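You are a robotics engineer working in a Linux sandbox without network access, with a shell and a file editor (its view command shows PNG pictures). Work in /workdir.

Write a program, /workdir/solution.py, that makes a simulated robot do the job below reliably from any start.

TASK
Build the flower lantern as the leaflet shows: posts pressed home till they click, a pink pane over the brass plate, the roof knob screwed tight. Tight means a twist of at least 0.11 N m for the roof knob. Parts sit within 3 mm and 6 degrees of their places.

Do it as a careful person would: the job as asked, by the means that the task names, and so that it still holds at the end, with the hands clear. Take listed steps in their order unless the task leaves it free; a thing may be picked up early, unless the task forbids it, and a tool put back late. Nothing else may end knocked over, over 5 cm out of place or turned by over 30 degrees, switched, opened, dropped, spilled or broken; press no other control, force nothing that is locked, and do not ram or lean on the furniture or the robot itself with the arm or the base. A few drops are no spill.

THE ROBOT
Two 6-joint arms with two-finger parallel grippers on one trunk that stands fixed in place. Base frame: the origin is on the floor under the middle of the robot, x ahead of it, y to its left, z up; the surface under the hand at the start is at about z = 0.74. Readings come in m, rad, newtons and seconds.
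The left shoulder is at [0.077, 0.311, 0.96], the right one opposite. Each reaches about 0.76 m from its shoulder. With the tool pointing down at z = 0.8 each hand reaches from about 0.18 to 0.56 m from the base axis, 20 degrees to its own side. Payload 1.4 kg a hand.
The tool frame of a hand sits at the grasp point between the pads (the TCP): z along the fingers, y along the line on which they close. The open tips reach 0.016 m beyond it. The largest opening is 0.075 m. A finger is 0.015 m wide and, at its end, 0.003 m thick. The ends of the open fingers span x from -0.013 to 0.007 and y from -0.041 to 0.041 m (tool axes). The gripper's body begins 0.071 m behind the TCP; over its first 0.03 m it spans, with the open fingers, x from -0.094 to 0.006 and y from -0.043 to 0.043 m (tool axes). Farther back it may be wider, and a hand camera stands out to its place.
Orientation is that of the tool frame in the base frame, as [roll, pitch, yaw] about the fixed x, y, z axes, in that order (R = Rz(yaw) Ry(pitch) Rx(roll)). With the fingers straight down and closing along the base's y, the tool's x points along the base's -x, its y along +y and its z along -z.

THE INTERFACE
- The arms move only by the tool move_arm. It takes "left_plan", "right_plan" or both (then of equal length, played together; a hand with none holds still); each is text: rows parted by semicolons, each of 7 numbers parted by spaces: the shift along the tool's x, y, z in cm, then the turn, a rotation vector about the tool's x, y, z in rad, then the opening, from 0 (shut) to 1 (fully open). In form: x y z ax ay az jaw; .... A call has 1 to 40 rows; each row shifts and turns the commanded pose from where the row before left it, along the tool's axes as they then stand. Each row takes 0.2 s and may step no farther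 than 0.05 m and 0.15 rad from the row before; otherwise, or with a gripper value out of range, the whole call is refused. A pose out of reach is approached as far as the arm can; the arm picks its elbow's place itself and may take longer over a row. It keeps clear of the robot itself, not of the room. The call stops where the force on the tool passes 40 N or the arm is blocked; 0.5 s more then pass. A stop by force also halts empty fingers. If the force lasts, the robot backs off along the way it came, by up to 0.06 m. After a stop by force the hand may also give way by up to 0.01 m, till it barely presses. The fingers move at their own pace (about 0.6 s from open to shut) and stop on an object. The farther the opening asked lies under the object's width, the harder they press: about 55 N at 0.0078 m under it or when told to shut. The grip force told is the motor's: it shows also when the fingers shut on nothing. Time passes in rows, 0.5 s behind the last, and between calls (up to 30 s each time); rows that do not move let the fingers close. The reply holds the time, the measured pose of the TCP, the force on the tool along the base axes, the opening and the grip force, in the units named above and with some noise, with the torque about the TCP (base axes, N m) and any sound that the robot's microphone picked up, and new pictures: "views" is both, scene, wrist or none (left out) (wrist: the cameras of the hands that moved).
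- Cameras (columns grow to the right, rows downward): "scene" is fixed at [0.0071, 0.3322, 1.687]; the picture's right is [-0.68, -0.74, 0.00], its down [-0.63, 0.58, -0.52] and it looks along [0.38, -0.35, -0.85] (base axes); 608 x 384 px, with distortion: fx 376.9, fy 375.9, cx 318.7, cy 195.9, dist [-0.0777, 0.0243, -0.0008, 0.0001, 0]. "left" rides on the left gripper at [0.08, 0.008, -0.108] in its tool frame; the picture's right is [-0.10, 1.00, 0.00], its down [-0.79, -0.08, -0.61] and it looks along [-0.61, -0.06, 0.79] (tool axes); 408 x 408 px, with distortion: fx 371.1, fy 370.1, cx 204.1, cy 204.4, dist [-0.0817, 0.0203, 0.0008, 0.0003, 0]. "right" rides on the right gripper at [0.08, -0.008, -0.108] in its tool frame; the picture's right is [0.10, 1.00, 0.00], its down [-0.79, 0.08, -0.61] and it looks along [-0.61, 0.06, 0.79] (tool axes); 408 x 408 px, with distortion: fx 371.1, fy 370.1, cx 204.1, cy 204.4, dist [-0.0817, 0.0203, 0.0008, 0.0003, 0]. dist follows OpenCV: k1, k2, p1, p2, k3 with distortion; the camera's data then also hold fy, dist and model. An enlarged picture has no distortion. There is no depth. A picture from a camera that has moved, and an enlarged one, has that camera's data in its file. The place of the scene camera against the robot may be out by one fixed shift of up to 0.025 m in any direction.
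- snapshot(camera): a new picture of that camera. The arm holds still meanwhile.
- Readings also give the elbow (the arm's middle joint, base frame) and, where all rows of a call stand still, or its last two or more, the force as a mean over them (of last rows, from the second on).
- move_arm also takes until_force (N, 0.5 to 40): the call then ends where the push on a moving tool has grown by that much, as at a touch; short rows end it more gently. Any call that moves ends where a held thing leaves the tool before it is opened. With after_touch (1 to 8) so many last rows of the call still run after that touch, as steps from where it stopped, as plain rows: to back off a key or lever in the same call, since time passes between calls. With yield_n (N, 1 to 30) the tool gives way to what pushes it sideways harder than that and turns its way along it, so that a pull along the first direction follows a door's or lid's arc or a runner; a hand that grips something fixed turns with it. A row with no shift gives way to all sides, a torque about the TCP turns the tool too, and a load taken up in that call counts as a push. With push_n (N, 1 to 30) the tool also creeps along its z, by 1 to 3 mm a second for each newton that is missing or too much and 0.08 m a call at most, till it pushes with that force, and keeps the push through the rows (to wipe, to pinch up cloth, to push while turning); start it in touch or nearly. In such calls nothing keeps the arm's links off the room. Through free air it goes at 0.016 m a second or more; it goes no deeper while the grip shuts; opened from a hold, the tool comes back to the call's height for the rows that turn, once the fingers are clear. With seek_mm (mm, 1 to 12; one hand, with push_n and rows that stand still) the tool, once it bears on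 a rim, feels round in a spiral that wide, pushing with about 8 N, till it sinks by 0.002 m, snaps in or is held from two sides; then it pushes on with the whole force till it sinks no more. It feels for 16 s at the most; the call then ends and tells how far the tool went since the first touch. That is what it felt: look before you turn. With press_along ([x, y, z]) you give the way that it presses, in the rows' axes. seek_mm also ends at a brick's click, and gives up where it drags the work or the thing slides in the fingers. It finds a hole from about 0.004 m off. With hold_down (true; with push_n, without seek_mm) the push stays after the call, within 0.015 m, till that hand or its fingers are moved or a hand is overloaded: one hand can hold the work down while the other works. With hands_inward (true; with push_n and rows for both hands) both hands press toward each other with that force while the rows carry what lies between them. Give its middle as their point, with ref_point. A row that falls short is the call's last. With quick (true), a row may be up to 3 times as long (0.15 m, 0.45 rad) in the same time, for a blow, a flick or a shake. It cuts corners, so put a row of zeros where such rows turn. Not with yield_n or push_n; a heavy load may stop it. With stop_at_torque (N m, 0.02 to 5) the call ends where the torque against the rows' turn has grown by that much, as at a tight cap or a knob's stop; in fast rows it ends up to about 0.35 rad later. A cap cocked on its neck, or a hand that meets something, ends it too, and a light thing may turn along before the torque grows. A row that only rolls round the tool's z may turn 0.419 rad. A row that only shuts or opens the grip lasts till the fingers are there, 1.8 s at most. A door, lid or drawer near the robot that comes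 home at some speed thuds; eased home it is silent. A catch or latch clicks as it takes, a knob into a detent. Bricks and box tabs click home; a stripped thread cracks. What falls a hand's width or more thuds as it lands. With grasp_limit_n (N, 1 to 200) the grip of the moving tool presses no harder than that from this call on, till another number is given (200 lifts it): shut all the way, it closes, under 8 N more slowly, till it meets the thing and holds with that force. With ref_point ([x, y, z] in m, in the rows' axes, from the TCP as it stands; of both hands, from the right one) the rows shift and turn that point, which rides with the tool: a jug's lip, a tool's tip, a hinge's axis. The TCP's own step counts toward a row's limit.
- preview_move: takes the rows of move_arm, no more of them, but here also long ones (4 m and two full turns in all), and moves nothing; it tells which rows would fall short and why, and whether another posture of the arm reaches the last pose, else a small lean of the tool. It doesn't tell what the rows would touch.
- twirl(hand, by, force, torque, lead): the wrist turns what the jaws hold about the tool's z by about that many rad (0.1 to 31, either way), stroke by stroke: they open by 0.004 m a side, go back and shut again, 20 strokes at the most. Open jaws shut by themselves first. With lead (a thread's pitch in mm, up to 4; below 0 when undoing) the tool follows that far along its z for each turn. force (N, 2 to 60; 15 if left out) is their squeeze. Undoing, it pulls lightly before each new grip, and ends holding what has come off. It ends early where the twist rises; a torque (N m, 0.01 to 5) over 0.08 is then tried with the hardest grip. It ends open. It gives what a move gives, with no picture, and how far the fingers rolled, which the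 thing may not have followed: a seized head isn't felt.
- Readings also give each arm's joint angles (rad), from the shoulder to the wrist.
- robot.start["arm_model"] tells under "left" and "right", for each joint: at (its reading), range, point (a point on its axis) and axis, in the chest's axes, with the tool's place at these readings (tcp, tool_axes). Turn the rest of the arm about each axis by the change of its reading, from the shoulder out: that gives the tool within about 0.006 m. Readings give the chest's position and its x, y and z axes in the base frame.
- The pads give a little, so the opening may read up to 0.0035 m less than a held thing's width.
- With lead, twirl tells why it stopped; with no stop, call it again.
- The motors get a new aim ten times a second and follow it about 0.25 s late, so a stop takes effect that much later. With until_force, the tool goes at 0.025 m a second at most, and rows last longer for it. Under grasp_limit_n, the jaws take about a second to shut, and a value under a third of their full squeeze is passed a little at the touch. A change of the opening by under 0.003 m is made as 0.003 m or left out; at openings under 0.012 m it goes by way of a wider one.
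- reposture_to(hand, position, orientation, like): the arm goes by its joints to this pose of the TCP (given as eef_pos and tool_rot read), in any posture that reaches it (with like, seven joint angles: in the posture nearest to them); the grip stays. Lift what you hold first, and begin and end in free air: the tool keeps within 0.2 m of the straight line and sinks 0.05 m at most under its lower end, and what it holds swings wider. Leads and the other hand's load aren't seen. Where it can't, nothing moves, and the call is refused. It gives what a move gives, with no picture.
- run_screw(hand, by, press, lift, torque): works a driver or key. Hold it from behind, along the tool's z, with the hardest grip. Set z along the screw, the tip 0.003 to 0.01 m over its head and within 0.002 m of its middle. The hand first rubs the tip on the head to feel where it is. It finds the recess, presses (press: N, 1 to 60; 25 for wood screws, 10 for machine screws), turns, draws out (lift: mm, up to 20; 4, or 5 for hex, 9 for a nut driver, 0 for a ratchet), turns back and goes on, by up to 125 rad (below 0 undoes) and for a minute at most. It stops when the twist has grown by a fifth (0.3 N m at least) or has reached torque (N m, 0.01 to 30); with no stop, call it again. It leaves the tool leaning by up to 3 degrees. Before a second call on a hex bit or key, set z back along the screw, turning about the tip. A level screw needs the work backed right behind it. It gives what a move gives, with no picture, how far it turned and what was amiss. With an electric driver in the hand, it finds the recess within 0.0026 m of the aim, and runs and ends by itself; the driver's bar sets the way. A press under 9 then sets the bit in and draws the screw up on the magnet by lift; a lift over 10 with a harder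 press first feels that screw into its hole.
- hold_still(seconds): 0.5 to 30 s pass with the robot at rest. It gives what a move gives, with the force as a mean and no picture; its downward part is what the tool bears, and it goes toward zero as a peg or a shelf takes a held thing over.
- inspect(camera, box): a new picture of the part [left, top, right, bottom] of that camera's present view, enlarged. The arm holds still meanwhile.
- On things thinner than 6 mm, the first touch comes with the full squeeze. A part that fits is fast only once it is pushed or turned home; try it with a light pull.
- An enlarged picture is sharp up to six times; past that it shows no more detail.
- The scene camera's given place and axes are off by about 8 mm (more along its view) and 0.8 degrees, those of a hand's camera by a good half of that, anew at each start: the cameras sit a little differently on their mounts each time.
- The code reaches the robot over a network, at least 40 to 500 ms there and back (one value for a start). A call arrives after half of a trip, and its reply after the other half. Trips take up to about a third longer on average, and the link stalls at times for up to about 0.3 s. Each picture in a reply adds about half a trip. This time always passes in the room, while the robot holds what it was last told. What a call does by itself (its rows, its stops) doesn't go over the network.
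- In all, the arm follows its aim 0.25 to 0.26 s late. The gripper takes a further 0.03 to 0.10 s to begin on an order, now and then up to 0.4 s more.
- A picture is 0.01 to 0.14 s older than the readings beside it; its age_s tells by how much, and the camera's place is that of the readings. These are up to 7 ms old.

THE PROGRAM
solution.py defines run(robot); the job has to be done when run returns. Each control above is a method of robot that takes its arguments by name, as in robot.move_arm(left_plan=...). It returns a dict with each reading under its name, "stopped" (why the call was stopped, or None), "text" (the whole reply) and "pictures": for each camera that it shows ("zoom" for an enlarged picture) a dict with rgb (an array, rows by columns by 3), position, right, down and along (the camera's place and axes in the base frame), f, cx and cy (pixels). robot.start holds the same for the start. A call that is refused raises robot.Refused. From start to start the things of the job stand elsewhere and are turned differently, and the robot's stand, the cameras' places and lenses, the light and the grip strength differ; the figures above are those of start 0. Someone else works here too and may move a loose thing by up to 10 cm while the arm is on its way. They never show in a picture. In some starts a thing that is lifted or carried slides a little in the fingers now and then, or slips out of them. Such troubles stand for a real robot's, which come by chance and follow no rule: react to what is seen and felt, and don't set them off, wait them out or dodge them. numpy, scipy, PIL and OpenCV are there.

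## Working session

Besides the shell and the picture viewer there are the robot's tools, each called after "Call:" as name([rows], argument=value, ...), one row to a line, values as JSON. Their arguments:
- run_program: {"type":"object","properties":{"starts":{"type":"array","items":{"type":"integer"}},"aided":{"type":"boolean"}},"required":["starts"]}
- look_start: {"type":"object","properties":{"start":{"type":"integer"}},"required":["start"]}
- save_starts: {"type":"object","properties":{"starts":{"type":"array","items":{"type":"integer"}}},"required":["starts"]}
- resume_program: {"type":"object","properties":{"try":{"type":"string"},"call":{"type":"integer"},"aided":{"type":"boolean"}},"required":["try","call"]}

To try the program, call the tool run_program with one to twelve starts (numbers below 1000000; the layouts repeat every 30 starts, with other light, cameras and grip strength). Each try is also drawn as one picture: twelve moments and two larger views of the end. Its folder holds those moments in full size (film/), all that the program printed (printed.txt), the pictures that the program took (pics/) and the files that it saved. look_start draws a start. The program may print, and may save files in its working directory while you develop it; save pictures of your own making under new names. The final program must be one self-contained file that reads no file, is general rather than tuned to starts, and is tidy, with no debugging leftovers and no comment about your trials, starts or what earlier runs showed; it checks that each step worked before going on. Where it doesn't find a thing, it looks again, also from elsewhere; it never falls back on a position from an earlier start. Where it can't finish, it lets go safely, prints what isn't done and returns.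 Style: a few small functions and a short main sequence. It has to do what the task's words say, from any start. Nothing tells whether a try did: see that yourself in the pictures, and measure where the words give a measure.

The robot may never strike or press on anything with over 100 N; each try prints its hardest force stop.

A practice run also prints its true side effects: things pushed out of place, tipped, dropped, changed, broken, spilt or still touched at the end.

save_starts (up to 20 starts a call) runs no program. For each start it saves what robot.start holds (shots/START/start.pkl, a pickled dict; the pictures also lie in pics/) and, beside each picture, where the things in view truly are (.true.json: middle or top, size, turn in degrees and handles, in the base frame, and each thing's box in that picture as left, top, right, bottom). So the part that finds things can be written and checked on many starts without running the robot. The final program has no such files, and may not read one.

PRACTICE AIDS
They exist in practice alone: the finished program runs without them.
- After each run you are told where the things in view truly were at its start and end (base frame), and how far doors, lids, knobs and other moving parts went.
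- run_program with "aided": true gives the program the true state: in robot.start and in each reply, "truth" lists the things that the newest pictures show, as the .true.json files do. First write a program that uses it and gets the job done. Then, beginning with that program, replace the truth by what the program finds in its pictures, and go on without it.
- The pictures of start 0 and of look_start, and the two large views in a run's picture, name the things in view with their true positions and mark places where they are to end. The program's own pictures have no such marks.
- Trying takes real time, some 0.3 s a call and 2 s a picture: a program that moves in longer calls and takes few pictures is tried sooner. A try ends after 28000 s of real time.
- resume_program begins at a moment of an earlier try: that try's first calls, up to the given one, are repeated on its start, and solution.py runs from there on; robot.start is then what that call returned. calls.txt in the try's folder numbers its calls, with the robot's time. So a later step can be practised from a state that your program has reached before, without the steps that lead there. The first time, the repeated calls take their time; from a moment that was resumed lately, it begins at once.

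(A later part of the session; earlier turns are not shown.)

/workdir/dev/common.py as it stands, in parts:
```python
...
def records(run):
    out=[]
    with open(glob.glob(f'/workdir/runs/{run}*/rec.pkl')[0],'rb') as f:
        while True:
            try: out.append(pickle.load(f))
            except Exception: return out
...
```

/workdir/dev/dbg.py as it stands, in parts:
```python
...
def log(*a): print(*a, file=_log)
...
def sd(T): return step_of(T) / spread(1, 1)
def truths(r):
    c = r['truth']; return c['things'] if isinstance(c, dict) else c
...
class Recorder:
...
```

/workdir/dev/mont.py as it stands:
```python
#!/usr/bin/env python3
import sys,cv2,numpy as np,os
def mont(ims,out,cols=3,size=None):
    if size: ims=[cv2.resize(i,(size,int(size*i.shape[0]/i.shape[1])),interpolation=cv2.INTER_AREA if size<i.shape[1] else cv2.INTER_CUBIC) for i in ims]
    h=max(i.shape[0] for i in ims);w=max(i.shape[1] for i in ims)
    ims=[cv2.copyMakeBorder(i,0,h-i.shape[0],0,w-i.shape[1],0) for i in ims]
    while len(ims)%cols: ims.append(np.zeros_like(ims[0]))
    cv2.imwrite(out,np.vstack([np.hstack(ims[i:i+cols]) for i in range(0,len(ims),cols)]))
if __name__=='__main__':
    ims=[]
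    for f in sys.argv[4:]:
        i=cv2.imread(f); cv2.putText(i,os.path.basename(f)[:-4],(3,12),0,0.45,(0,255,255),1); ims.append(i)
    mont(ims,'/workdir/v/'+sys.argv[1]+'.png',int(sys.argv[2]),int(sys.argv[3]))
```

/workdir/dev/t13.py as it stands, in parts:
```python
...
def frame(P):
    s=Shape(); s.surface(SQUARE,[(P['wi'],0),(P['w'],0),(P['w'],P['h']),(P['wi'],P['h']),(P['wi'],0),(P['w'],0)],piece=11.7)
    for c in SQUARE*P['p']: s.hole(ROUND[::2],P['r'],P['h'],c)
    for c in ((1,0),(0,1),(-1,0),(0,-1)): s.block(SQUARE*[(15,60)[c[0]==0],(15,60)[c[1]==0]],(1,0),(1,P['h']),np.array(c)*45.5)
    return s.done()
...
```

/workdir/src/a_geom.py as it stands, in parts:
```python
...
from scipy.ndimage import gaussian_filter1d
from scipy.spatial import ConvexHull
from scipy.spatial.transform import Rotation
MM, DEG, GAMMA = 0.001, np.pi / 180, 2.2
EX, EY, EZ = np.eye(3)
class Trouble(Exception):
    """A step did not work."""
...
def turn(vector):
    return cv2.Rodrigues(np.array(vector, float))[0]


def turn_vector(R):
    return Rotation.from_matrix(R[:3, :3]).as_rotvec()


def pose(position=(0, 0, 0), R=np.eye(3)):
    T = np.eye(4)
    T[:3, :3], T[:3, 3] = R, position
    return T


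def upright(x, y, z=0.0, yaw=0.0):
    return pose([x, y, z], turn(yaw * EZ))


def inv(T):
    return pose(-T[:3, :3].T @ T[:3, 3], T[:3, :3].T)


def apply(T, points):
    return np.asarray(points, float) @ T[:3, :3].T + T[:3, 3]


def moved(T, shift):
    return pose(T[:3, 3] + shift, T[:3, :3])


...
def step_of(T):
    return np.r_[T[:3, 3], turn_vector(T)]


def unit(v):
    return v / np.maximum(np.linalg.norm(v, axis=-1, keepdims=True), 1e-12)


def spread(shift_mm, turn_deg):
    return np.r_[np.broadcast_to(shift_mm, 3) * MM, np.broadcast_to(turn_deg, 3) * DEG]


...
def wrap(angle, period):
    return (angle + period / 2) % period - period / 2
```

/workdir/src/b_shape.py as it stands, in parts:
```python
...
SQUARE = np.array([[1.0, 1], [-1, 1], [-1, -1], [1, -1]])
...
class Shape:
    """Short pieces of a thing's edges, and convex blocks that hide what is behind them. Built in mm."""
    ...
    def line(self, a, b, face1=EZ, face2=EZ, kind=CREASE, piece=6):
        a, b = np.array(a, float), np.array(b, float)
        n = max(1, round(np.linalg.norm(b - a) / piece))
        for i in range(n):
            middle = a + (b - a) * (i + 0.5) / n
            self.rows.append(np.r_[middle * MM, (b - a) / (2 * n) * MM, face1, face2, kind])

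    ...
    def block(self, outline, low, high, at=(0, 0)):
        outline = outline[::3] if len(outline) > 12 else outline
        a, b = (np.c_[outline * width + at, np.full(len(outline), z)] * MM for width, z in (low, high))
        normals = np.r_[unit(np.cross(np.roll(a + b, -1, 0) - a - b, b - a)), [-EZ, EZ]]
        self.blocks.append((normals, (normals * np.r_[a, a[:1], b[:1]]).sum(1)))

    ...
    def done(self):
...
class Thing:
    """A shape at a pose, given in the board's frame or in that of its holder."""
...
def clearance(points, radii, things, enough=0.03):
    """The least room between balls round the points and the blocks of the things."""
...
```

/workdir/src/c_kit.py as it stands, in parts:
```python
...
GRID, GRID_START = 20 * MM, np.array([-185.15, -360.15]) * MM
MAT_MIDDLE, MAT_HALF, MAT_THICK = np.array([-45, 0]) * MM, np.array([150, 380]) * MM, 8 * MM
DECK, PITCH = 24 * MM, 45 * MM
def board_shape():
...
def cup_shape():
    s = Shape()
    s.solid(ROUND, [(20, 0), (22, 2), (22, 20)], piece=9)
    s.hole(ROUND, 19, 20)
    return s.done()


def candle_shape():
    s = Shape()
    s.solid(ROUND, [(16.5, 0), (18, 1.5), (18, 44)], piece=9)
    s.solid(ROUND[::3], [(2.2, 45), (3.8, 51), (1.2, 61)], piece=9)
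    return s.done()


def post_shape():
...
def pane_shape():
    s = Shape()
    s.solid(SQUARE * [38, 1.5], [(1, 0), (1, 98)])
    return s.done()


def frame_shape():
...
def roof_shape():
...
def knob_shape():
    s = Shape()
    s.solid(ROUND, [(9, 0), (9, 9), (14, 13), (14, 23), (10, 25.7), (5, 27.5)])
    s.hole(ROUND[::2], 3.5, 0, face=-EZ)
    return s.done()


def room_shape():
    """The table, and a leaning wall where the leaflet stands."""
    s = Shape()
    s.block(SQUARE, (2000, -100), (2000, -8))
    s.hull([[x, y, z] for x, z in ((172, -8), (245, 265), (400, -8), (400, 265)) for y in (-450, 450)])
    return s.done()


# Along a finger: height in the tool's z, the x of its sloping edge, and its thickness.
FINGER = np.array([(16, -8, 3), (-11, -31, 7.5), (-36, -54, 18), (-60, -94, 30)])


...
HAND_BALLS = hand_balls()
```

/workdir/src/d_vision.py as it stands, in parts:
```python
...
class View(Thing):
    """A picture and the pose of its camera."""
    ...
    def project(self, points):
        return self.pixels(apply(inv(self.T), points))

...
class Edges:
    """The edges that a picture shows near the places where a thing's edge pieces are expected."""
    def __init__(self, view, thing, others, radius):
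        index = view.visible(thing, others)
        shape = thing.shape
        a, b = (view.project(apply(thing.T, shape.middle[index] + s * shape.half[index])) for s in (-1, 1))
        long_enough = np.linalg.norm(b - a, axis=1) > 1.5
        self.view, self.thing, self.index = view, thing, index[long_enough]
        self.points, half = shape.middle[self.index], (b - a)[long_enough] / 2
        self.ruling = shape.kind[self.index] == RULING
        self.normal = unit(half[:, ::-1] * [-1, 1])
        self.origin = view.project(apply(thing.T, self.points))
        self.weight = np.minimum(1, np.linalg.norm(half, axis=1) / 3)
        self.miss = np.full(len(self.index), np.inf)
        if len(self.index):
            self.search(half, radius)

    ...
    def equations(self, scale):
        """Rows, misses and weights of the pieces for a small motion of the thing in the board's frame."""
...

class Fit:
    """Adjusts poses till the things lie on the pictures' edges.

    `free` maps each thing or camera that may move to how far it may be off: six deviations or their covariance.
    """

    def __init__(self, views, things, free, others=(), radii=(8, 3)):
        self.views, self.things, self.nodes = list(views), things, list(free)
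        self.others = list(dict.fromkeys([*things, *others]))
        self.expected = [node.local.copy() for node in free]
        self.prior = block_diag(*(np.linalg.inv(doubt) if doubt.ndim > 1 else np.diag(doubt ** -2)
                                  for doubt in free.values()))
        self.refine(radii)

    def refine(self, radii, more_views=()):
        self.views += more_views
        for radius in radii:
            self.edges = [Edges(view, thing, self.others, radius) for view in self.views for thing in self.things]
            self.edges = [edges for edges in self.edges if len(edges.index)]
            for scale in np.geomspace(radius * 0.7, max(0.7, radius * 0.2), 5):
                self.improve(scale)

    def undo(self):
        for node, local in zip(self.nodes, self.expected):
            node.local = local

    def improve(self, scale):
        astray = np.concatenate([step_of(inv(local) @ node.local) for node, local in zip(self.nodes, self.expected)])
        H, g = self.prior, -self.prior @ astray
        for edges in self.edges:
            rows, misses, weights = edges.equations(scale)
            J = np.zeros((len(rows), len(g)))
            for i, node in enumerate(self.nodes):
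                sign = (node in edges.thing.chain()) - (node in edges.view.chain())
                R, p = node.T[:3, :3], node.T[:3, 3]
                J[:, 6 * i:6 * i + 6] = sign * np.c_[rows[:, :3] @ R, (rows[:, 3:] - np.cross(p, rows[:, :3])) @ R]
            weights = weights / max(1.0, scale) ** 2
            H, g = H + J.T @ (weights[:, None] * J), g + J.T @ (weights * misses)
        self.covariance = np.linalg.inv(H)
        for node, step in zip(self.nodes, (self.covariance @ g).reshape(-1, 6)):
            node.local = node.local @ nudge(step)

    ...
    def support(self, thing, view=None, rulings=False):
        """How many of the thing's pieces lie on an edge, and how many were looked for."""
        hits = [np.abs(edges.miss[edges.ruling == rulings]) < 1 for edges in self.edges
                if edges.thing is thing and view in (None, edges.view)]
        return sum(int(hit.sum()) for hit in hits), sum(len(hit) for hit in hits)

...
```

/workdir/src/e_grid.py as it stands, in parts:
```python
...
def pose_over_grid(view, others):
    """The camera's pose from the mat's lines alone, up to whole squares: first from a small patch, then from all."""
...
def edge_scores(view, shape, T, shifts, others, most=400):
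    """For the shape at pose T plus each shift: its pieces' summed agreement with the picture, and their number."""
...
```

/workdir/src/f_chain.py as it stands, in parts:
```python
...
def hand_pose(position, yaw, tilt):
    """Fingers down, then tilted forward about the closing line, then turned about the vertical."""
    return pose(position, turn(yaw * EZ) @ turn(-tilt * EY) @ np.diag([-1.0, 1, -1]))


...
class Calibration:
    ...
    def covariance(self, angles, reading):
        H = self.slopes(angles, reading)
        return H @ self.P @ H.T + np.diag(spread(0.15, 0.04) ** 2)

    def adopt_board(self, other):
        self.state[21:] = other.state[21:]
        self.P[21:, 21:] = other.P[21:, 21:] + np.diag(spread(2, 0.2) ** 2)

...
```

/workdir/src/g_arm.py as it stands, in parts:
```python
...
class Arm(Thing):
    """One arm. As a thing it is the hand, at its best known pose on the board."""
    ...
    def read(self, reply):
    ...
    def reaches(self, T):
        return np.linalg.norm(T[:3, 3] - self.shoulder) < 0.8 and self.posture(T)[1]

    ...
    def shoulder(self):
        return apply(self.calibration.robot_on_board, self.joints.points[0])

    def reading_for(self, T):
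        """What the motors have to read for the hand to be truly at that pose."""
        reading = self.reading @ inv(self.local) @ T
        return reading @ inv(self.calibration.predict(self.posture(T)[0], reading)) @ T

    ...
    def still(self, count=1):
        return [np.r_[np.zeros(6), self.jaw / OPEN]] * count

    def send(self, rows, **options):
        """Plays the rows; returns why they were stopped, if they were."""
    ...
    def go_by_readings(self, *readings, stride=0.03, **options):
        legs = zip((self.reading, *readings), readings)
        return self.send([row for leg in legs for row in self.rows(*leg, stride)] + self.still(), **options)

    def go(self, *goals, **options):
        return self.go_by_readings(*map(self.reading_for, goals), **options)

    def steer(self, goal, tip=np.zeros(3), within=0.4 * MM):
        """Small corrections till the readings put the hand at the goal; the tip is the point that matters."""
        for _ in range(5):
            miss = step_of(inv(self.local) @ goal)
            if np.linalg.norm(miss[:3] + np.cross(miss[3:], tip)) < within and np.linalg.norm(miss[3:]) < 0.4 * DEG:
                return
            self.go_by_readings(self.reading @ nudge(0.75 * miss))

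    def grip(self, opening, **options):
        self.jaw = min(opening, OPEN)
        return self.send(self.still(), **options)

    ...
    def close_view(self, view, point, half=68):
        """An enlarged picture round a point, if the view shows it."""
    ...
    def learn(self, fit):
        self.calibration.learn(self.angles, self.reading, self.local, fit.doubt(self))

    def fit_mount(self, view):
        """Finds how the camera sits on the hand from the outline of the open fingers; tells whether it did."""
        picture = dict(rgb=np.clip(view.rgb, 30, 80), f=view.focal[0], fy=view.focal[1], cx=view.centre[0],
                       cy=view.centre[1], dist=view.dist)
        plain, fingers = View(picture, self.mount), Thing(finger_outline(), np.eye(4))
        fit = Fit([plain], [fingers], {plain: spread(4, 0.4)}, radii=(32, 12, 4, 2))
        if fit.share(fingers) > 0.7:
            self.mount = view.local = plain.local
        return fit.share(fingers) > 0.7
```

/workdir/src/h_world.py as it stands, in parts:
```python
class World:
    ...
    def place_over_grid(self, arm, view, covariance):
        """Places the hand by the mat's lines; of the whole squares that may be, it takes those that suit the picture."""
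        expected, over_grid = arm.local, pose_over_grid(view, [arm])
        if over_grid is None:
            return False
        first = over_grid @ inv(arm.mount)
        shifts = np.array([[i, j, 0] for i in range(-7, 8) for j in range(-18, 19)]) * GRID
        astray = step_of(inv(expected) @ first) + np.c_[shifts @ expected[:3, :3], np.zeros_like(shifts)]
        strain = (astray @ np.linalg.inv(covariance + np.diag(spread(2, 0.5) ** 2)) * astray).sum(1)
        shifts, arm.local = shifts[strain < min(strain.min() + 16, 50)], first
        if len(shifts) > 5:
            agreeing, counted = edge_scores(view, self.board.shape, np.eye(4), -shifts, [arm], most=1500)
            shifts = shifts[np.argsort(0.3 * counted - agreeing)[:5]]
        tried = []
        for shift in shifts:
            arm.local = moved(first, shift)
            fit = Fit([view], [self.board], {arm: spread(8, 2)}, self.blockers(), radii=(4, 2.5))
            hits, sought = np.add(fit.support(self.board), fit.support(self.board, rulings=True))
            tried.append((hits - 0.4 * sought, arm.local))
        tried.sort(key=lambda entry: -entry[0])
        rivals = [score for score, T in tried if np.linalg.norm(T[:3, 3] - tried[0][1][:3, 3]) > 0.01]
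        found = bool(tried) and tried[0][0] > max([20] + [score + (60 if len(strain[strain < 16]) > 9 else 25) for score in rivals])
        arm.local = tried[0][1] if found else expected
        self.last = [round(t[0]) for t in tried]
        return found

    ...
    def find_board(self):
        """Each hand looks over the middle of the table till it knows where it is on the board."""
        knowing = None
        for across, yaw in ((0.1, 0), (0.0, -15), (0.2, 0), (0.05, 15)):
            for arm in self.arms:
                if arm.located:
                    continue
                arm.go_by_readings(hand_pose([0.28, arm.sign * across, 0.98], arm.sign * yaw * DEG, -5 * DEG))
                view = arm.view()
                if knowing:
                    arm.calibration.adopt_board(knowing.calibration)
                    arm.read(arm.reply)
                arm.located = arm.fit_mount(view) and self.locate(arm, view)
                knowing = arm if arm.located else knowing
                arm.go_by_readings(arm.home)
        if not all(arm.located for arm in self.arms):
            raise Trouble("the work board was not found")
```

```bash
cd /workdir && python3 - <<'E'
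s=open('src/d_vision.py').read()
i=s.index('class Fit:'); j=s.index('    def undo')
s=s[:i]+'''class Fit:
    """Adjusts poses till things lie on the pictures' edges.

    `free` maps each thing or camera that may move to how far it may be off: six deviations or their covariance.
    """

    def __init__(self, free, others=()):
        self.nodes, self.others, self.edges = list(free), others, []
        self.expected = [node.local.copy() for node in free]
        self.prior = block_diag(*(np.linalg.inv(doubt) if doubt.ndim > 1 else np.diag(doubt ** -2)
                                  for doubt in free.values()))

    def refine(self, views, things, radii, anchors=()):
        """Looks for the things' edges within each radius in turn; the anchors are in their places already."""
        others = list(dict.fromkeys([*things, *anchors, *self.others]))
        for radius in radii:
            found = [Edges(view, thing, others, min(radius, 3) if thing in anchors else radius)
                     for view in views for thing in [*things, *anchors]]
            self.edges = [edges for edges in found if len(edges.index)]
            for narrowing in np.geomspace(0.7, 0.2, 5):
                self.improve(narrowing)
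        return self

'''+s[j:]
s=s.replace("def improve(self, scale):","def improve(self, narrowing):")
s=s.replace("            rows, misses, weights = edges.equations(scale)\n","            scale = max(0.7, narrowing * edges.radius)\n            rows, misses, weights = edges.equations(scale)\n")
s=s.replace("self.view, self.thing, self.index = view, thing, index[long_enough]","self.view, self.thing, self.radius, self.index = view, thing, radius, index[long_enough]")
open('src/d_vision.py','w').write(s)
s=open('src/g_arm.py').read()
s=s.replace("Fit([plain], [fingers], {plain: spread(4, 0.4)}, radii=(32, 12, 4, 2))","Fit({plain: spread(4, 0.4)}).refine([plain], [fingers], (32, 12, 4, 2))")
open('src/g_arm.py','w').write(s)
E
cat > src/h_parts.py <<'E'


# ---------------------------------------------------------------- the parts

TILTS = (10, 0, 20, 30, -10, 40, -20, 50, -30, 60, 70)


def hold(tilt, lowest, x=0, y=0, yaw=0, deeper=0):
    """The hand's pose on a part, with the fingertips reaching down to that height (mm and degrees)."""
    height = lowest + 7 * (np.cos(tilt * DEG) + abs(np.sin(tilt * DEG)))
    return hand_pose(np.array([x, y, height]) * MM, yaw * DEG, tilt * DEG) @ pose((deeper - 9) * MM * EZ)


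class Part(Thing):
    """A part of the kit. It looks the same after each of `turns` equal turns about its upright."""

    def __init__(self, name, shape, turns, width, holds, local=None):
        super().__init__(shape, local, name=name)
        self.turns, self.width, self.holds, self.seated = turns, width * MM, holds, False

    def turned(self, T):
        return [T @ upright(0, 0, 0, 2 * np.pi * k / self.turns) for k in range(self.turns)]

    def doubt(self, shift, lean, twist):
        return spread(shift, [*np.broadcast_to(lean, 2), 0.01 if self.turns > 4 else twist])


def kit():
    posts = [Part("post", post_shape(), 4, 20, [hold(t, low, deeper=4) for t in TILTS for low in (60, 45, 75)],
                  upright(0.06, 0.15 + 0.06 * k)) for k in range(4)]
    pane_holds = [hold(t, low, x) for t in TILTS for low, x in ((70, -8), (58, -18), (78, 0), (82, 10))]
    panes = [Part("pane", pane_shape(), 2, 3, pane_holds, upright(0.043, -0.15 - 0.06 * k)) for k in range(4)]
    loose = [Part("cup", cup_shape(), 24, 44, [hold(t, 8.5) for t in TILTS]),
             Part("candle", candle_shape(), 24, 36, [hold(t, 21) for t in TILTS]),
             Part("frame", frame_shape(), 4, 29, [hold(t, 2, 0, y) for t in TILTS for y in (46.4, -46.4)]),
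             Part("roof", roof_shape(), 4, 29, [hold(t, 43, yaw=yaw) for t in TILTS for yaw in (0, 30, -30)]),
             Part("knob", knob_shape(), 24, 28, [hold(t, 10) for t in TILTS])]
    return posts, panes, loose


def on_mat(points):
    return (np.abs(np.asarray(points)[..., :2] - MAT_MIDDLE) < MAT_HALF).all(-1)


def at_rest(shape, T):
    """The pose in which a shape, laid down at the level pose T, rests on the mat, on the table or across the step."""
    points = apply(T, shape.middle)
    low = points[points[:, 2] < points[:, 2].min() + 8 * MM]
    middle = points.mean(0)
    share = np.linspace(0.1, 1, 19)[:, None, None]
    level = low[low[:, 2] < low[:, 2].min() + 0.5 * MM]
    low = np.r_[low, (level.mean(0) + share * (level - level.mean(0))).reshape(-1, 3)]
    rise = np.where(on_mat(low), 0, -MAT_THICK) - low[:, 2]
    slope_x, slope_y, lift = linprog([0, 0, 1], np.c_[middle[:2] - low[:, :2], -np.ones(len(low))], -rise,
                                     bounds=[(-0.45, 0.45)] * 2 + [(None, None)]).x
    pivot = pose([*middle[:2], level[0, 2]])
    return moved(pivot @ pose(R=turn([slope_y, -slope_x, 0])) @ inv(pivot) @ T, lift * EZ)
E
cat > src/i_world.py <<'E'


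# ---------------------------------------------------------------- knowing where things are

class World:
    """What is known of the board, the parts and the arms."""

    def __init__(self, robot):
        self.board, self.room = Thing(board_shape(), np.eye(4), name="board"), Thing(room_shape(), np.eye(4))
        self.stand = Thing(stand_shape(), np.eye(4))
        self.arms = [Arm(robot, "left"), Arm(robot, "right")]
        self.posts, self.panes, self.loose = kit()
        self.cup, self.candle, self.frame, self.roof, self.knob = self.loose

    def things(self, *but):
        parts = [part for part in self.posts + self.panes + self.loose if part.local is not None]
        return [thing for thing in [self.board, *parts, *self.arms] if thing not in but]

    def board_support(self, fit):
        return np.add(fit.support(self.board), fit.support(self.board, rulings=True))

    def place_over_grid(self, arm, view, doubt):
        """Places the hand by the mat's lines; of the whole squares that may be, it takes those that suit the picture."""
        expected, over_grid = arm.local, pose_over_grid(view, [arm])
        if over_grid is None:
            return False
        first = over_grid @ inv(arm.mount)
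        shifts = np.array([[i, j, 0] for i in range(-7, 8) for j in range(-18, 19)]) * GRID
        astray = step_of(inv(expected) @ first) + np.c_[shifts @ expected[:3, :3], np.zeros_like(shifts)]
        strain = (astray @ np.linalg.inv(doubt + np.diag(spread(2, 0.5) ** 2)) * astray).sum(1)
        shifts, arm.local = shifts[strain < min(strain.min() + 16, 50)], first
        lead = 60 if len(shifts) > 9 else 25
        if len(shifts) > 5:
            agreeing, counted = edge_scores(view, self.board.shape, np.eye(4), -shifts, [arm], most=1500)
            shifts = shifts[np.argsort(0.3 * counted - agreeing)[:5]]
        tried = []
        for shift in shifts:
            arm.local = moved(first, shift)
            hits, sought = self.board_support(Fit({arm: spread(8, 2)}, [arm]).refine([view], [self.board], (4, 2.5)))
            tried.append((hits - 0.4 * sought, arm.local))
        tried.sort(key=lambda entry: -entry[0])
        rivals = [score + lead for score, T in tried if np.linalg.norm(T[:3, 3] - tried[0][1][:3, 3]) > 0.01]
        found = bool(tried) and tried[0][0] > max([20] + rivals)
        arm.local = tried[0][1] if found else expected
        return found

    def look(self, arm, parts=None, close=(), radius=12, view=None):
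        """Takes a picture, and enlarged ones round the `close` points, and fits the hand and the given parts to them.

        `parts` maps each to how far it may be off. The fit's `anchored` tells whether the board was seen.
        """
        view, parts, doubt = view or arm.view(), parts or {}, arm.doubt()
        fit = Fit({arm: doubt} | parts, self.things())
        fit.anchored = (np.diag(doubt) < spread(3, 0.9) ** 2).all() or self.place_over_grid(arm, view, doubt)
        if fit.anchored:
            hits, sought = self.board_support(fit.refine([view], [self.board], (8, 4, 2)))
            fit.anchored = hits >= max(12, 0.4 * sought)
        if not fit.anchored:
            fit.undo()
        anchors = [self.board] * int(fit.anchored)
        if parts:
            fit.refine([view], list(parts), np.geomspace(radius, 2.5, 3), anchors)
        closer = [one for point in close for one in arm.close_view(view, point() if callable(point) else point)]
        if closer:
            fit.refine([view, *closer], [*parts, *anchors], (5, 3))
        if fit.anchored:
            arm.learn(fit)
        fit.view = view
        return fit

    def find_board(self):
        """Each hand looks over the middle of the table till it knows where it is on the board."""
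        knowing = None
        for arm in self.arms:
            arm.go_by_readings(arm.home)
        for across, yaw in ((0.1, 0), (0.0, -15), (0.2, 0), (0.05, 15)):
            for arm in self.arms:
                if arm.located:
                    continue
                arm.go_by_readings(hand_pose([0.28, arm.sign * across, 0.98], arm.sign * yaw * DEG, -5 * DEG))
                view = arm.view()
                if knowing:
                    arm.calibration.adopt_board(knowing.calibration)
                    arm.read(arm.reply)
                arm.located = arm.fit_mount(view) and self.look(arm, view=view).anchored
                knowing = arm if arm.located else knowing
                arm.go_by_readings(arm.home)
        if not all(arm.located for arm in self.arms):
            raise Trouble("the work board was not found")
        self.stand.local = knowing.calibration.robot_on_board
E
rm src/h_world.py
python3 - <<'E'
s=open('/workdir/src/c_kit.py').read()
s=s.replace('''

# Along a finger''','''

def stand_shape():
    """The top of the robot's own stand, in the robot's frame."""
    s = Shape()
    s.block(SQUARE * [150, 450], (1, 600), (1, 852), (-10, 0))
    return s.done()


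# Along a finger''')
open('/workdir/src/c_kit.py','w').write(s)
s=open('/workdir/src/a_geom.py').read()
s=s.replace("from scipy.spatial import","from scipy.optimize import linprog\nfrom scipy.spatial import")
open('/workdir/src/a_geom.py','w').write(s)
E
cat > src/k_plan.py <<'E'


# ---------------------------------------------------------------- planning

def between(a, b, share):
    return pose(a[:3, 3] + share * (b[:3, 3] - a[:3, 3]), a[:3, :3] @ turn(share * turn_vector(inv(a) @ b)))


def span(a, b):
    """How far the hand's parts move, roughly, between two poses."""
    return np.linalg.norm(b[:3, 3] - a[:3, 3]) + 0.12 * np.linalg.norm(turn_vector(inv(a) @ b))


def heading(T):
    return np.arctan2(-T[0, 1], T[1, 1])


def awkwardness(arm, T):
    """How far the hand is turned from the way that its arm points."""
    toward = T[:2, 3] - arm.shoulder[:2]
    return abs(wrap(heading(T) - np.arctan2(toward[1], toward[0]), 2 * np.pi))


def room(world, arm, T, opening, but=(), load=None):
    """The room round the hand at pose T, and round the points of its load (given in the hand's frame)."""
    points, radii = HAND_BALLS[:, :3] + np.outer(HAND_BALLS[:, 4], EY * opening / 2), HAND_BALLS[:, 3]
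    if load is not None:
        points, radii = np.r_[points, load], np.r_[radii, np.zeros(len(load))]
    return clearance(apply(T, points), radii, [world.room, world.stand, *world.things(arm, *but)])


def approach(world, arm, T, opening, part, part_pose):
    """The pose from which the hand goes in to T, or to which it draws back, clear of the part; or None."""
    ghost = Thing(part.shape, part_pose)
    points = HAND_BALLS[:, :3] + np.outer(HAND_BALLS[:, 4], EY * part.width / 4)
    for way in (-T[:3, 2], unit(EZ - T[:3, 2]), EZ):
        for length in np.arange(0, 0.111, 0.01):
            back = moved(T, length * way)
            if room(world, arm, back, opening, [part]) < min(1.2 * MM + 0.08 * length, 5 * MM):
                break
            if length >= 0.03 and clearance(apply(back, points), HAND_BALLS[:, 3], [ghost]) > 9 * MM:
                if arm.reaches(back):
                    return back
                break
    return None


def stance(world, arm, part, T, grasp, rise):
    """Of the part's turns at T, the handiest in which the arm can hold it there and `rise` higher; or None."""
    options = sorted(part.turned(T), key=lambda option: awkwardness(arm, option @ grasp))
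    for option in options[:max(2, part.turns * 2 // 3 + 1)]:
        hand = option @ grasp
        if (room(world, arm, hand, part.width + GAP, [part]) > 1.2 * MM
                and arm.reaches(moved(hand, rise * EZ)) and arm.reaches(hand)
                and approach(world, arm, hand, part.width + GAP, part, option) is not None):
            return option
    return None


GAP = 16 * MM


def route(world, arm, goal):
    """Poses that take the hand and its load to the goal, round everything known."""
    start, but, opening = arm.T, [arm.held], max(arm.jaw, arm.opening)
    load = apply(arm.held.local, arm.held.shape.middle) if arm.held else None
    ends = [(end, room(world, arm, end, opening, but, load)) for end in (start, goal)]

    def free(a, b):
        poses = [between(a, b, share) for share in np.linspace(0, 1, int(span(a, b) / 0.015) + 2)[1:]]
        return all(room(world, arm, T, opening, but, load) > min(14 * MM, *(least - MM + 0.2 * span(T, end)
                                                                            for end, least in ends))
                   for T in poses[::-1]) and all(arm.reaches(T) for T in poses[-2::-2] + poses[-1:])

    def exits(end):
        inward = unit((arm.shoulder - end[:3, 3]) * [1, 1, 0])
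        return [moved(end, up * EZ + back * way) for up in (0, 0.03, 0.06, 0.1, 0.14, 0.18, 0.22)
                for back, way in ((0, EX), (0.05, inward), (0.11, inward), (0.08, -EX), (0.16, -EX))]

    leaving, arriving, tested = exits(start), exits(goal), {}
    middle = (start[:3, 3] + goal[:3, 3]) / 2
    hubs = [hand_pose([arm.shoulder[0] + ahead, middle[1], z], np.arctan2(middle[1] - arm.shoulder[1], ahead), 0.2)
            for ahead, z in ((0.28, 0.2), (0.28, 0.26))]
    paths = [[start, a, *hub, b, goal] for a in leaving for b in arriving for hub in ([], hubs[:1], hubs[1:])]
    for path in sorted(paths, key=lambda path: sum(map(span, path, path[1:]))):
        legs = list(zip(path, path[1:]))
        for a, b in [legs[0], legs[-1], *legs[1:-1]]:
            if (id(a), id(b)) not in tested:
                tested[id(a), id(b)] = free(a, b)
            if not tested[id(a), id(b)]:
                break
        else:
            return [b for a, b in legs if span(a, b) > 0]
    raise Trouble(f"the {arm.side} arm found no free way")
E
cat > src/m_handle.py <<'E'


# ---------------------------------------------------------------- handling

def travel(world, arm, goal):
    """Takes the hand to the goal, with the other arm out of the way."""
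    for other in world.arms:
        home = other.calibration.robot_on_board @ other.home
        if other is not arm and span(other.T, home) > 0.05:
            other.go(*route(world, other, home))
    if arm.go(*route(world, arm, goal)):
        raise Trouble(f"the {arm.side} arm was stopped on its way")


def pick(world, arm, part, grasp, rise):
    """Looks at the part from close by, takes it and lifts it."""
    arm.jaw = part.width + GAP
    for _ in range(3):
        travel(world, arm, approach(world, arm, part.T @ grasp, arm.jaw, part, part.T))
        before = part.T
        fit = world.look(arm, {part: part.doubt([4, 4, 0.7], 2, 3)}, radius=20)
        note('pre-pick', fit, part, before)
        if span(before, part.T) < 6 * MM:
            break
    arm.go(part.T @ grasp, stride=0.012)
    arm.steer(part.T @ grasp, within=0.8 * MM)
    standing = part.T
    arm.grip(0)
    log('  gripped', arm.opening, arm.reply[arm.side + '_finger_force'], sd(inv(grasp) @ inv(part.T) @ arm.T))
    if abs(arm.opening - part.width + 1.5 * MM) > 3.5 * MM:
        raise Trouble(f"the {part.name} was not caught")
    fit = world.look(arm, {part: part.doubt([2, 2, 0.5], 1.5, 2)})
    note('gripped', fit, part, standing)
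    part.local, part.holder, arm.held = inv(arm.T) @ part.T, arm, part
    arm.go(moved(arm.T, rise * EZ), stride=0.015)


def inspect_load(world, arm, points, loosely=False):
    part = arm.held
    before = part.local
    fit = world.look(arm, {part: part.doubt(2.5, 3, 2) if loosely else part.doubt(0.6, 0.6, 0.6)},
                     [lambda p=p: apply(part.T, p) for p in points], radius=16 if loosely else 6)
    note('load', fit, part, arm.T @ before)


def align(world, arm, goal, points):
    part = arm.held
    for attempt in range(5):
        arm.steer(goal @ inv(part.local), part.local[:3, 3])
        inspect_load(world, arm, points)
        miss = step_of(inv(goal) @ part.T)
        log('  align', miss / spread(1, 1))
        if np.abs((apply(part.T, points) - apply(goal, points))[:, :2]).max() < 0.45 * MM and abs(miss[2]) < 1.5 * MM:
            return


def lower(arm, depth, force):
    stopped = arm.go_by_readings(arm.reading_for(moved(arm.T, -depth * EZ)), stride=0.004, until_force=force)
    log('  lower', stopped, arm.held.T[:3, 3] / MM, arm.force, sounds(arm.reply))
    return stopped


def release(world, arm):
    part = arm.held
    part.local, part.holder, arm.held = part.T, None, None
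    arm.grip(part.width + GAP)
    back = approach(world, arm, arm.T, arm.jaw, part, part.T)
    arm.go(moved(arm.T, -0.04 * arm.T[:3, 2]) if back is None else back, stride=0.012)


def choose(world, part, goal, rise, mouth):
    for grasp in part.holds:
        for arm in sorted(world.arms, key=lambda arm: abs(arm.shoulder[1] - (part.T[1, 3] + goal[1, 3]) / 2)):
            there = stance(world, arm, part, goal, grasp, mouth + 8 * MM)
            here = None if there is None else stance(world, arm, part, part.T, grasp, rise)
            if here is not None:
                part.local = here
                return arm, grasp, there
    raise Trouble(f"no arm can bring the {part.name} to its place")


def put_in(world, part, goal, mouth, points, rise=0.025, press=0):
    arm, grasp, goal = choose(world, part, goal, rise, mouth)
    log('==', part.name, arm.side, 'tilt', np.arctan2(grasp[0, 2], -grasp[2, 2]) / DEG, grasp[:3, 3] / MM, heading(part.T @ grasp) / DEG, heading(goal @ grasp) / DEG)
    pick(world, arm, part, grasp, rise)
    travel(world, arm, moved(goal, (mouth + 7 * MM) * EZ) @ inv(part.local))
    inspect_load(world, arm, [], loosely=True)
    for attempt in range(3):
        align(world, arm, moved(goal, (mouth + 2.5 * MM) * EZ), points)
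        lower(arm, mouth + 6 * MM, 8)
        inspect_load(world, arm, points)
        if part.T[2, 3] < goal[2, 3] + mouth - 3 * MM:
            break
        arm.go(moved(arm.T, 4 * MM * EZ))
    if press:
        arm.send(arm.still(15), push_n=press, press_along=list(-arm.T[2, :3]))
        log('  press', arm.reply['text'], part.T[:3, 3] / MM)
        inspect_load(world, arm, points)
    release(world, arm)
    before = part.T
    fit = world.look(arm, {part: part.doubt(2, 2, 2)})
    note('placed', fit, part, before)
    log('  final', sd(inv(goal) @ part.T))
E
cat >> dev/dbg.py <<'E'
_count = [0]
def sounds(reply):
    return [l for l in reply['text'].split('\n') if 'sound' in l or 'heard' in l or 'click' in l]
def overlay(fit, view):
    im = (255 * (view.rgb[..., ::-1] / 255.) ** 0.7).astype(np.uint8).copy()
    for e in fit.edges:
        if e.view is not view: continue
        s = e.thing.shape
        a, b = (view.project(apply(e.thing.T, s.middle[e.index] + t * s.half[e.index])) for t in (-.5, .5))
        for p, q, m in zip(a, b, e.miss):
            c = (0, 255, 0) if abs(m) < 1 else (0, 0, 255) if np.isfinite(m) else (255, 128, 0)
            cv2.line(im, tuple((p * 16).astype(int)), tuple((q * 16).astype(int)), c, 1, cv2.LINE_AA, 4)
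    return im
def note(what, fit, part, before):
    _count[0] += 1; arm = fit.nodes[0]
    views = list(dict.fromkeys([fit.view] + [e.view for e in fit.edges]))
    for i, v in enumerate(views): cv2.imwrite(f'n{_count[0]:03d}{"abcde"[i]}_{what}_{part.name}.jpg', overlay(fit, v))
    board = [e.thing for e in fit.edges if e.thing.name == 'board']
    log(f'  n{_count[0]:03d} c{arm.robot.n}', what, 'board', board and (fit.support(board[0]), fit.support(board[0], rulings=True)), 'part', fit.support(part), 'arm', sd(inv(fit.expected[0]) @ arm.T), 'part', sd(inv(before) @ part.T))
def aided_survey(W, robot):
    found = {t['name']: t for t in truths(robot.start)}
    for arm in W.arms:
        for x, y, z, tilt in [(.26, .09, .235, -8), (.26, .29, .235, -8), (.42, .29, .21, 5), (.42, .09, .21, 10)]:
            T = hand_pose([arm.shoulder[0] - .06 + x, arm.sign * y, z], 0, tilt * DEG)
            for more in range(5):
                if arm.reaches(T): break
                T = T @ pose(R=turn(-5 * DEG * EY))
            travel(W, arm, T)
            r = robot.snapshot(camera=arm.side); found.update({t['name']: t for t in truths(r)})
            fit = W.look(arm, view=View(r['pictures'][arm.side], arm.mount, arm)); log('survey', fit.anchored, sd(inv(fit.expected[0]) @ arm.T))
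    ps = [t['centre'] for t in found.values() if t['name'] == 'lantern post'][0]
    off = -W.stand.local[:3, 3]; off = np.array([ps[0] - .06, round(off[1] / .05) * .05, .748])
    for t in found.values():
        for part in W.loose:
            if t['name'].split()[-1] == part.name:
                c = np.array(t['centre']) - off
                part.local = at_rest(part.shape, upright(c[0], c[1], 0, t['yaw'] * DEG)); log(part.name, sd(part.T), t['tilt'])
E
cat > dev/x5.py <<'E'
def run(robot):
    robot = Recorder(robot)
    W = World(robot); W.find_board(); aided_survey(W, robot)
    mid = np.zeros((1, 3))
    try:
        put_in(W, W.cup, upright(0, 0, DECK), 6 * MM, mid)
        put_in(W, W.candle, upright(0, 0, DECK + 4 * MM), 16 * MM, mid)
        for post, c in zip(W.posts, [(1, -1), (1, 1), (-1, -1), (-1, 1)]):
            put_in(W, post, upright(c[0] * PITCH, c[1] * PITCH, DECK - 12 * MM), 12 * MM, mid, press=28)
    except Trouble as e: log('TROUBLE', e)
E
cd dev && ./build.py dbg.py x5.py
```

```text
(no output)
```

Call:
run_program(starts=[21], aided=true)

```text
start 21: the program ran to its end; ended at 124 s after 76 calls; force stops 3, the hardest at 55 N; side effects: lantern candle on the floor; picture: runs/014_start21/film.png
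truly, at the start (base frame, m): candle cup middle [0.367, -0.002, 0.758], turned -114.0 degrees; battery candle middle [0.381, -0.214, 0.778], turned -108.0 degrees; flower pane middle [0.536, -0.252, 0.797], turned 0.0 degrees; flower pane middle [0.536, -0.312, 0.797], turned 0.0 degrees; flower pane middle [0.536, -0.432, 0.797], turned 0.0 degrees; flower pane middle [0.536, -0.372, 0.797], turned 0.0 degrees; top frame middle [0.441, 0.175, 0.753], turned 22.0 degrees; lantern roof middle [0.347, -0.406, 0.783], turned -21.0 degrees; lantern post middle [0.553, 0.23, 0.807], turned -90.0 degrees; lantern post middle [0.553, 0.17, 0.807], turned -90.0 degrees; lantern post middle [0.553, 0.11, 0.807], turned -90.0 degrees; lantern post middle [0.553, 0.05, 0.807], turned -90.0 degrees; roof knob middle [0.365, -0.071, 0.762], turned 54.0 degrees; work board middle [0.448, -0.1, 0.753], turned -90.0 degrees; lantern base middle [0.493, -0.1, 0.763], turned -90.0 degrees
truly, at the end (base frame, m): candle cup middle [0.367, -0.005, 0.758], turned -114.0 degrees; flower pane middle [0.536, -0.252, 0.797], turned 0.0 degrees; flower pane middle [0.536, -0.312, 0.797], turned 0.0 degrees; flower pane middle [0.536, -0.432, 0.797], turned 0.0 degrees; flower pane middle [0.536, -0.372, 0.797], turned 0.0 degrees; top frame middle [0.441, 0.175, 0.753], turned 22.0 degrees; lantern roof middle [0.347, -0.406, 0.783], turned -21.0 degrees; lantern post middle [0.553, 0.23, 0.807], turned -90.0 degrees; lantern post middle [0.553, 0.17, 0.807], turned -90.0 degrees; lantern post middle [0.553, 0.11, 0.807], turned -90.0 degrees; lantern post middle [0.553, 0.05, 0.807], turned -90.0 degrees; roof knob middle [0.365, -0.071, 0.762], turned 54.0 degrees; lantern base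 middle [0.369, -0.217, 0.763], turned -95.0 degrees; work board middle [0.448, -0.1, 0.753], turned -90.0 degrees; lantern leaflet middle [0.783, -0.073, 0.873], turned -92.0 degrees
```

```bash
cd /workdir && cat runs/014_start21/log.txt | cut -c1-700
```

```text
survey True [ 0.49  0.79  0.69 -0.37 -0.29  0.28]
survey True [ 1.25 -2.69  1.28  0.58  0.14 -0.07]
survey True [ 2.29 -2.   -2.38  0.45  0.34  0.18]
survey True [ 1.28  0.27 -0.43 -0.08  0.21  0.16]
survey True [ 1.26  0.95 -1.   -0.48 -0.21  0.13]
survey True [ 0.25  2.51  0.2  -0.87 -0.09  0.03]
survey True [ 2.8  -1.35 -0.97 -0.04  0.25  0.06]
survey True [ 1.56  0.16 -0.98 -0.09  0.29 -0.13]
cup [-126.   98.    0.   -0.   -0. -114.] 0
candle [-112. -114.    0.   -0.   -0. -108.] 0
frame [-52. 275.   0.   0.   0.  22.] 0
roof [-146. -306.    0.    0.    0.  -21.] 0
knob [-128.   29.    0.    0.    0.   54.] 0
== cup right tilt 10.0 [-1.56  0.   25.47] 36.0 29.999999999999996
  n001 c30 pre-pick board ((37, 53), (134, 139)) part (30, 63) arm [ 2.11 -1.97  0.21  0.59  0.43 -0.15] part [ 0.08 -0.04  0.1  -0.02 -0.37 -0.  ]
  gripped 0.0432 57.9 [ 1.6  -0.69  0.19  0.21  0.12 -0.25]
  n002 c38 gripped board ((15, 29), (83, 89)) part (14, 56) arm [ 1.18 -1.32  0.42  0.26  0.27  0.04] part [ 0.7  -0.1   0.08  0.55 -0.61  0.  ]
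  n003 c41 load board ((145, 172), (48, 48)) part (7, 44) arm [ 0.44  0.39 -0.43  0.04  0.06 -0.1 ] part [1.13 0.12 0.66 0.75 0.69 0.  ]
  n004 c48 load board ((168, 204), (40, 44)) part (10, 90) arm [ 0.96 -1.14  0.43 -0.02  0.18  0.17] part [-0.14 -0.   -0.05 -0.1  -0.04  0.  ]
  align [-0.87 -0.42 -0.67 -0.17 -0.01  0.05]
  n005 c55 load board ((175, 210), (45, 45)) part (9, 88) arm [ 0.22  0.52 -0.28 -0.03  0.02 -0.08] part [-0.38  0.14 -0.04  0.02 -0.04  0.  ]
  align [-0.43  0.58  0.18 -0.07  0.1  -0.04]
  n006 c61 load board ((172, 208), (43, 45)) part (9, 88) arm [0.4  0.16 0.52 0.05 0.06 0.03] part [ 0.   -0.05 -0.11 -0.01 -0.07 -0.  ]
  align [-0.11  0.36 -0.62 -0.09  0.04  0.14]
  lower None [-0.4   0.64 21.46] [0.9 0.4 1.4] []
  n007 c64 load board ((152, 197), (36, 36)) part (14, 64) arm [-0.06 -0.42 -0.4  -0.    0.   -0.05] part [ 0.12 -0.42 -0.17  0.17 -0.04 -0.  ]
  n008 c67 placed board [] part (6, 44) arm [ 0.6   0.01  0.39 -0.01  0.13  0.  ] part [ 1.82  0.17  2.07 -0.02 -0.02  0.  ]
  final [ 1.9   0.1  -0.22 -0.01 -0.29  0.14]
== candle right tilt 10.0 [-1.56  0.   37.97] 11.999999999999991 29.999999999999996
  n009 c69 pre-pick board [] part (4, 61) arm [ 0.05 -0.07  0.02  0.01  0.01  0.  ] part [ 0.57  0.96  0.03  0.16  0.32 -0.  ]
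  gripped 0.0 44.3 [ 9.75  1.75 -6.42 -0.37  2.27  0.1 ]
TROUBLE the candle was not caught
```

```bash
cd /workdir && dev/mont.py a 5 310 runs/014_start21/n*.jpg; cat > dev/calls.py <<'E'
from common import *
rec=records(sys.argv[1]); a,b=int(sys.argv[2]),int(sys.argv[3])
for i,(n,kw,d) in enumerate(rec):
    if a<=i<=b and n not in('snapshot','inspect'):
        side=[s for s in('left','right') if s+'_plan' in kw or kw.get('hand')==s][0]; plan=kw.get(side+'_plan','')
        rows=np.array([[float(x) for x in r.split()] for r in plan.split(';')]) if plan else np.zeros((1,7))
        print(i,n[:4],side[0],len(rows),rows[:,:3].sum(0)*10,round(rows[-1,6],2),{k:v for k,v in kw.items() if 'plan' not in k and k!='press_along'} or '','->',np.array(d[side+'_eef_pos'])*1e3,np.array(d[side+'_wrist_force']),d[side+'_opening'],d['stopped'] or '', d['text'] if len(sys.argv)>4 else '')
E
cd dev; python3 calls.py 014 27 80
```

```text
27 move r 8 [ 12.47 202.08   3.9 ] 1.0  -> [ 412.6 -187.2  956.4] [-5.1 -1.4 -1.7] 0.0749  
29 move r 10 [ 34.97 173.61 158.73] 0.8  -> [365.1 -14.8 800.5] [-3.9 -2.3  0.8] 0.0602  
31 move r 4 [ 1.1   6.06 29.5 ] 0.8  -> [364.6  -6.6 772.7] [0.4 0.2 2.1] 0.0602  
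32 move r 2 [ 1.72 -0.59  0.81] 0.8  -> [362.9  -8.  770.3] [ 2.6  2.  -0.2] 0.0602  
33 move r 2 [-0.1  -0.53 -0.63] 0.8  -> [362.7  -8.3 770.1] [ 0.2  0.5 -0.2] 0.0602  
34 move r 2 [-0.39 -0.49 -0.72] 0.8  -> [362.7  -8.3 770.1] [1.1 0.4 0.1] 0.0602  
35 move r 2 [-0.38 -0.5  -0.72] 0.8  -> [364.1  -8.1 771.8] [-2.8 -3.   0. ] 0.0602  
36 move r 2 [ 0.76 -0.06  0.41] 0.8  -> [362.8  -9.2 770.9] [2.  2.5 0.5] 0.0602  
37 move r 1 [0. 0. 0.] 0.0  -> [362.5 -10.2 770.6] [ 1.2  0.1 -1.2] 0.0432  
39 move r 3 [ -3.37   0.62 -24.73] 0.0  -> [361.2 -11.  794.4] [-1.4 -0.5 -2.2] 0.0 stopped in row 3 (right hand): the held thing left the tool; the commanded pose is now the measured one 
40 move r 10 [ -64.07 -144.38   -8.79] 0.0  -> [ 488.4 -107.3  809.3] [-2.5 -0.8  1.2] 0.0  
42 move r 2 [2.06 0.56 5.99] 0.0  -> [ 485.3 -107.   799.6] [ 6.2  1.9 -0.1] 0.0  
43 move r 2 [-0.56 -0.82 -0.9 ] 0.0  -> [ 485.9 -107.7  800.3] [ 6.6  2.9 -0.8] 0.0  
44 move r 2 [-0.37 -0.21 -0.36] 0.0  -> [ 485.9 -107.7  800.4] [ 5.8  1.8 -1. ] 0.0  
45 move r 2 [-0.36 -0.21 -0.29] 0.0  -> [ 485.9 -107.7  800.4] [ 7.3  2.1 -1.8] 0.0  
46 move r 2 [-0.36 -0.21 -0.29] 0.0  -> [ 486.2 -107.   800.8] [ 2.2  0.8 -1.5] 0.0  
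49 move r 2 [-0.73  0.25 -0.39] 0.0  -> [ 486.6 -105.9  801.6] [-0.9 -1.  -1. ] 0.0  
50 move r 2 [ 0.11 -0.42  0.14] 0.0  -> [ 488.4 -105.7  803.2] [2.4 0.8 0.5] 0.0  
51 move r 2 [1.63 0.07 1.14] 0.0  -> [ 487.2 -106.1  801.9] [-4.9 -2.8  0.6] 0.0  
52 move r 2 [ 0.66 -0.14  0.33] 0.0  -> [ 485.1 -107.1  800.3] [3.3 1.2 0.2] 0.0  
53 move r 2 [-1.2  -0.31 -0.6 ] 0.0  -> [ 486.8 -106.7  801.3] [-4.7 -1.7 -1. ] 0.0  
56 move r 2 [-0.26 -0.45  0.2 ] 0.0  -> [ 488.8 -106.6  802.3] [-6.  -3.1  0.8] 0.0  
57 move r 2 [1.3  0.29 0.69] 0.0  -> [ 485.6 -107.8  799.4] [ 6.2  3.4 -2.7] 0.0  
58 move r 2 [-1.44 -0.2  -1.08] 0.0  -> [ 488.5 -106.3  801.8] [-3.3 -1.2 -1.3] 0.0  
59 move r 2 [ 1.28 -0.03  0.34] 0.0  -> [ 487.2 -106.8  801.2] [4.9 1.4 0.2] 0.0  
62 move r 5 [ 1.74 -0.05 11.97] 0.0 {'until_force': 8} -> [ 486.7 -106.5  790.5] [0.9 0.4 1.4] 0.0  
65 move r 1 [0. 0. 0.] 0.8  -> [ 487.1 -106.   790.4] [-3.4 -1.6  2.6] 0.0368  
66 move r 4 [  1.25   0.92 -29.9 ] 0.8  -> [ 481.8 -107.8  815.7] [ 0.2  0.4 -5. ] 0.0403  
68 move r 8 [138.02 -66.02 -35.68] 0.69  -> [ 366.1 -218.1  835.4] [ 4.6  1.  -3.4] 0.0403  
70 move r 6 [-5.56  0.63 53.62] 0.69  -> [ 375.  -217.2  810.2] [ 2.3 -0.7  7.1] 0.0394 stopped in row 5 (right hand): the force on the tool passed its limit at 55 N (the readings are from after the stop); the commanded pose is now the measured one 
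71 move r 2 [ 0.54  1.97 20.55] 0.69  -> [ 372.7 -217.2  809. ] [-0.7 -0.7  3.9] 0.0394 stopped in row 2 (right hand): the force on the tool passed its limit at 49 N (the readings are from after the stop); the commanded pose is now the measured one 
72 move r 2 [-1.45  1.65 19.85] 0.69  -> [ 371. -216.  792.] [ 2.2  0.5 19.6] 0.0522  
73 move r 2 [-4.39  0.43  7.28] 0.69  -> [ 370.2 -217.2  789.5] [-3.3 -0.3 28. ] 0.0522  
74 move r 2 [-5.42  1.2   5.48] 0.69  -> [ 367.9 -216.   786.9] [-4.7 -1.4 36.7] 0.0522  
75 move r 2 [-7.19 -0.06  3.55] 0.69  -> [ 370.2 -215.9  792. ] [ 0.7  0.5 16.1] 0.0522 stopped in row 2 (right hand): the force on the tool passed its limit at 44 N (the readings are from after the stop); the commanded pose is now the measured one 
76 move r 1 [0. 0. 0.] 0.0  -> [ 367.  -214.5  788.1] [-1.7  0.4  1.6] 0.0  
```

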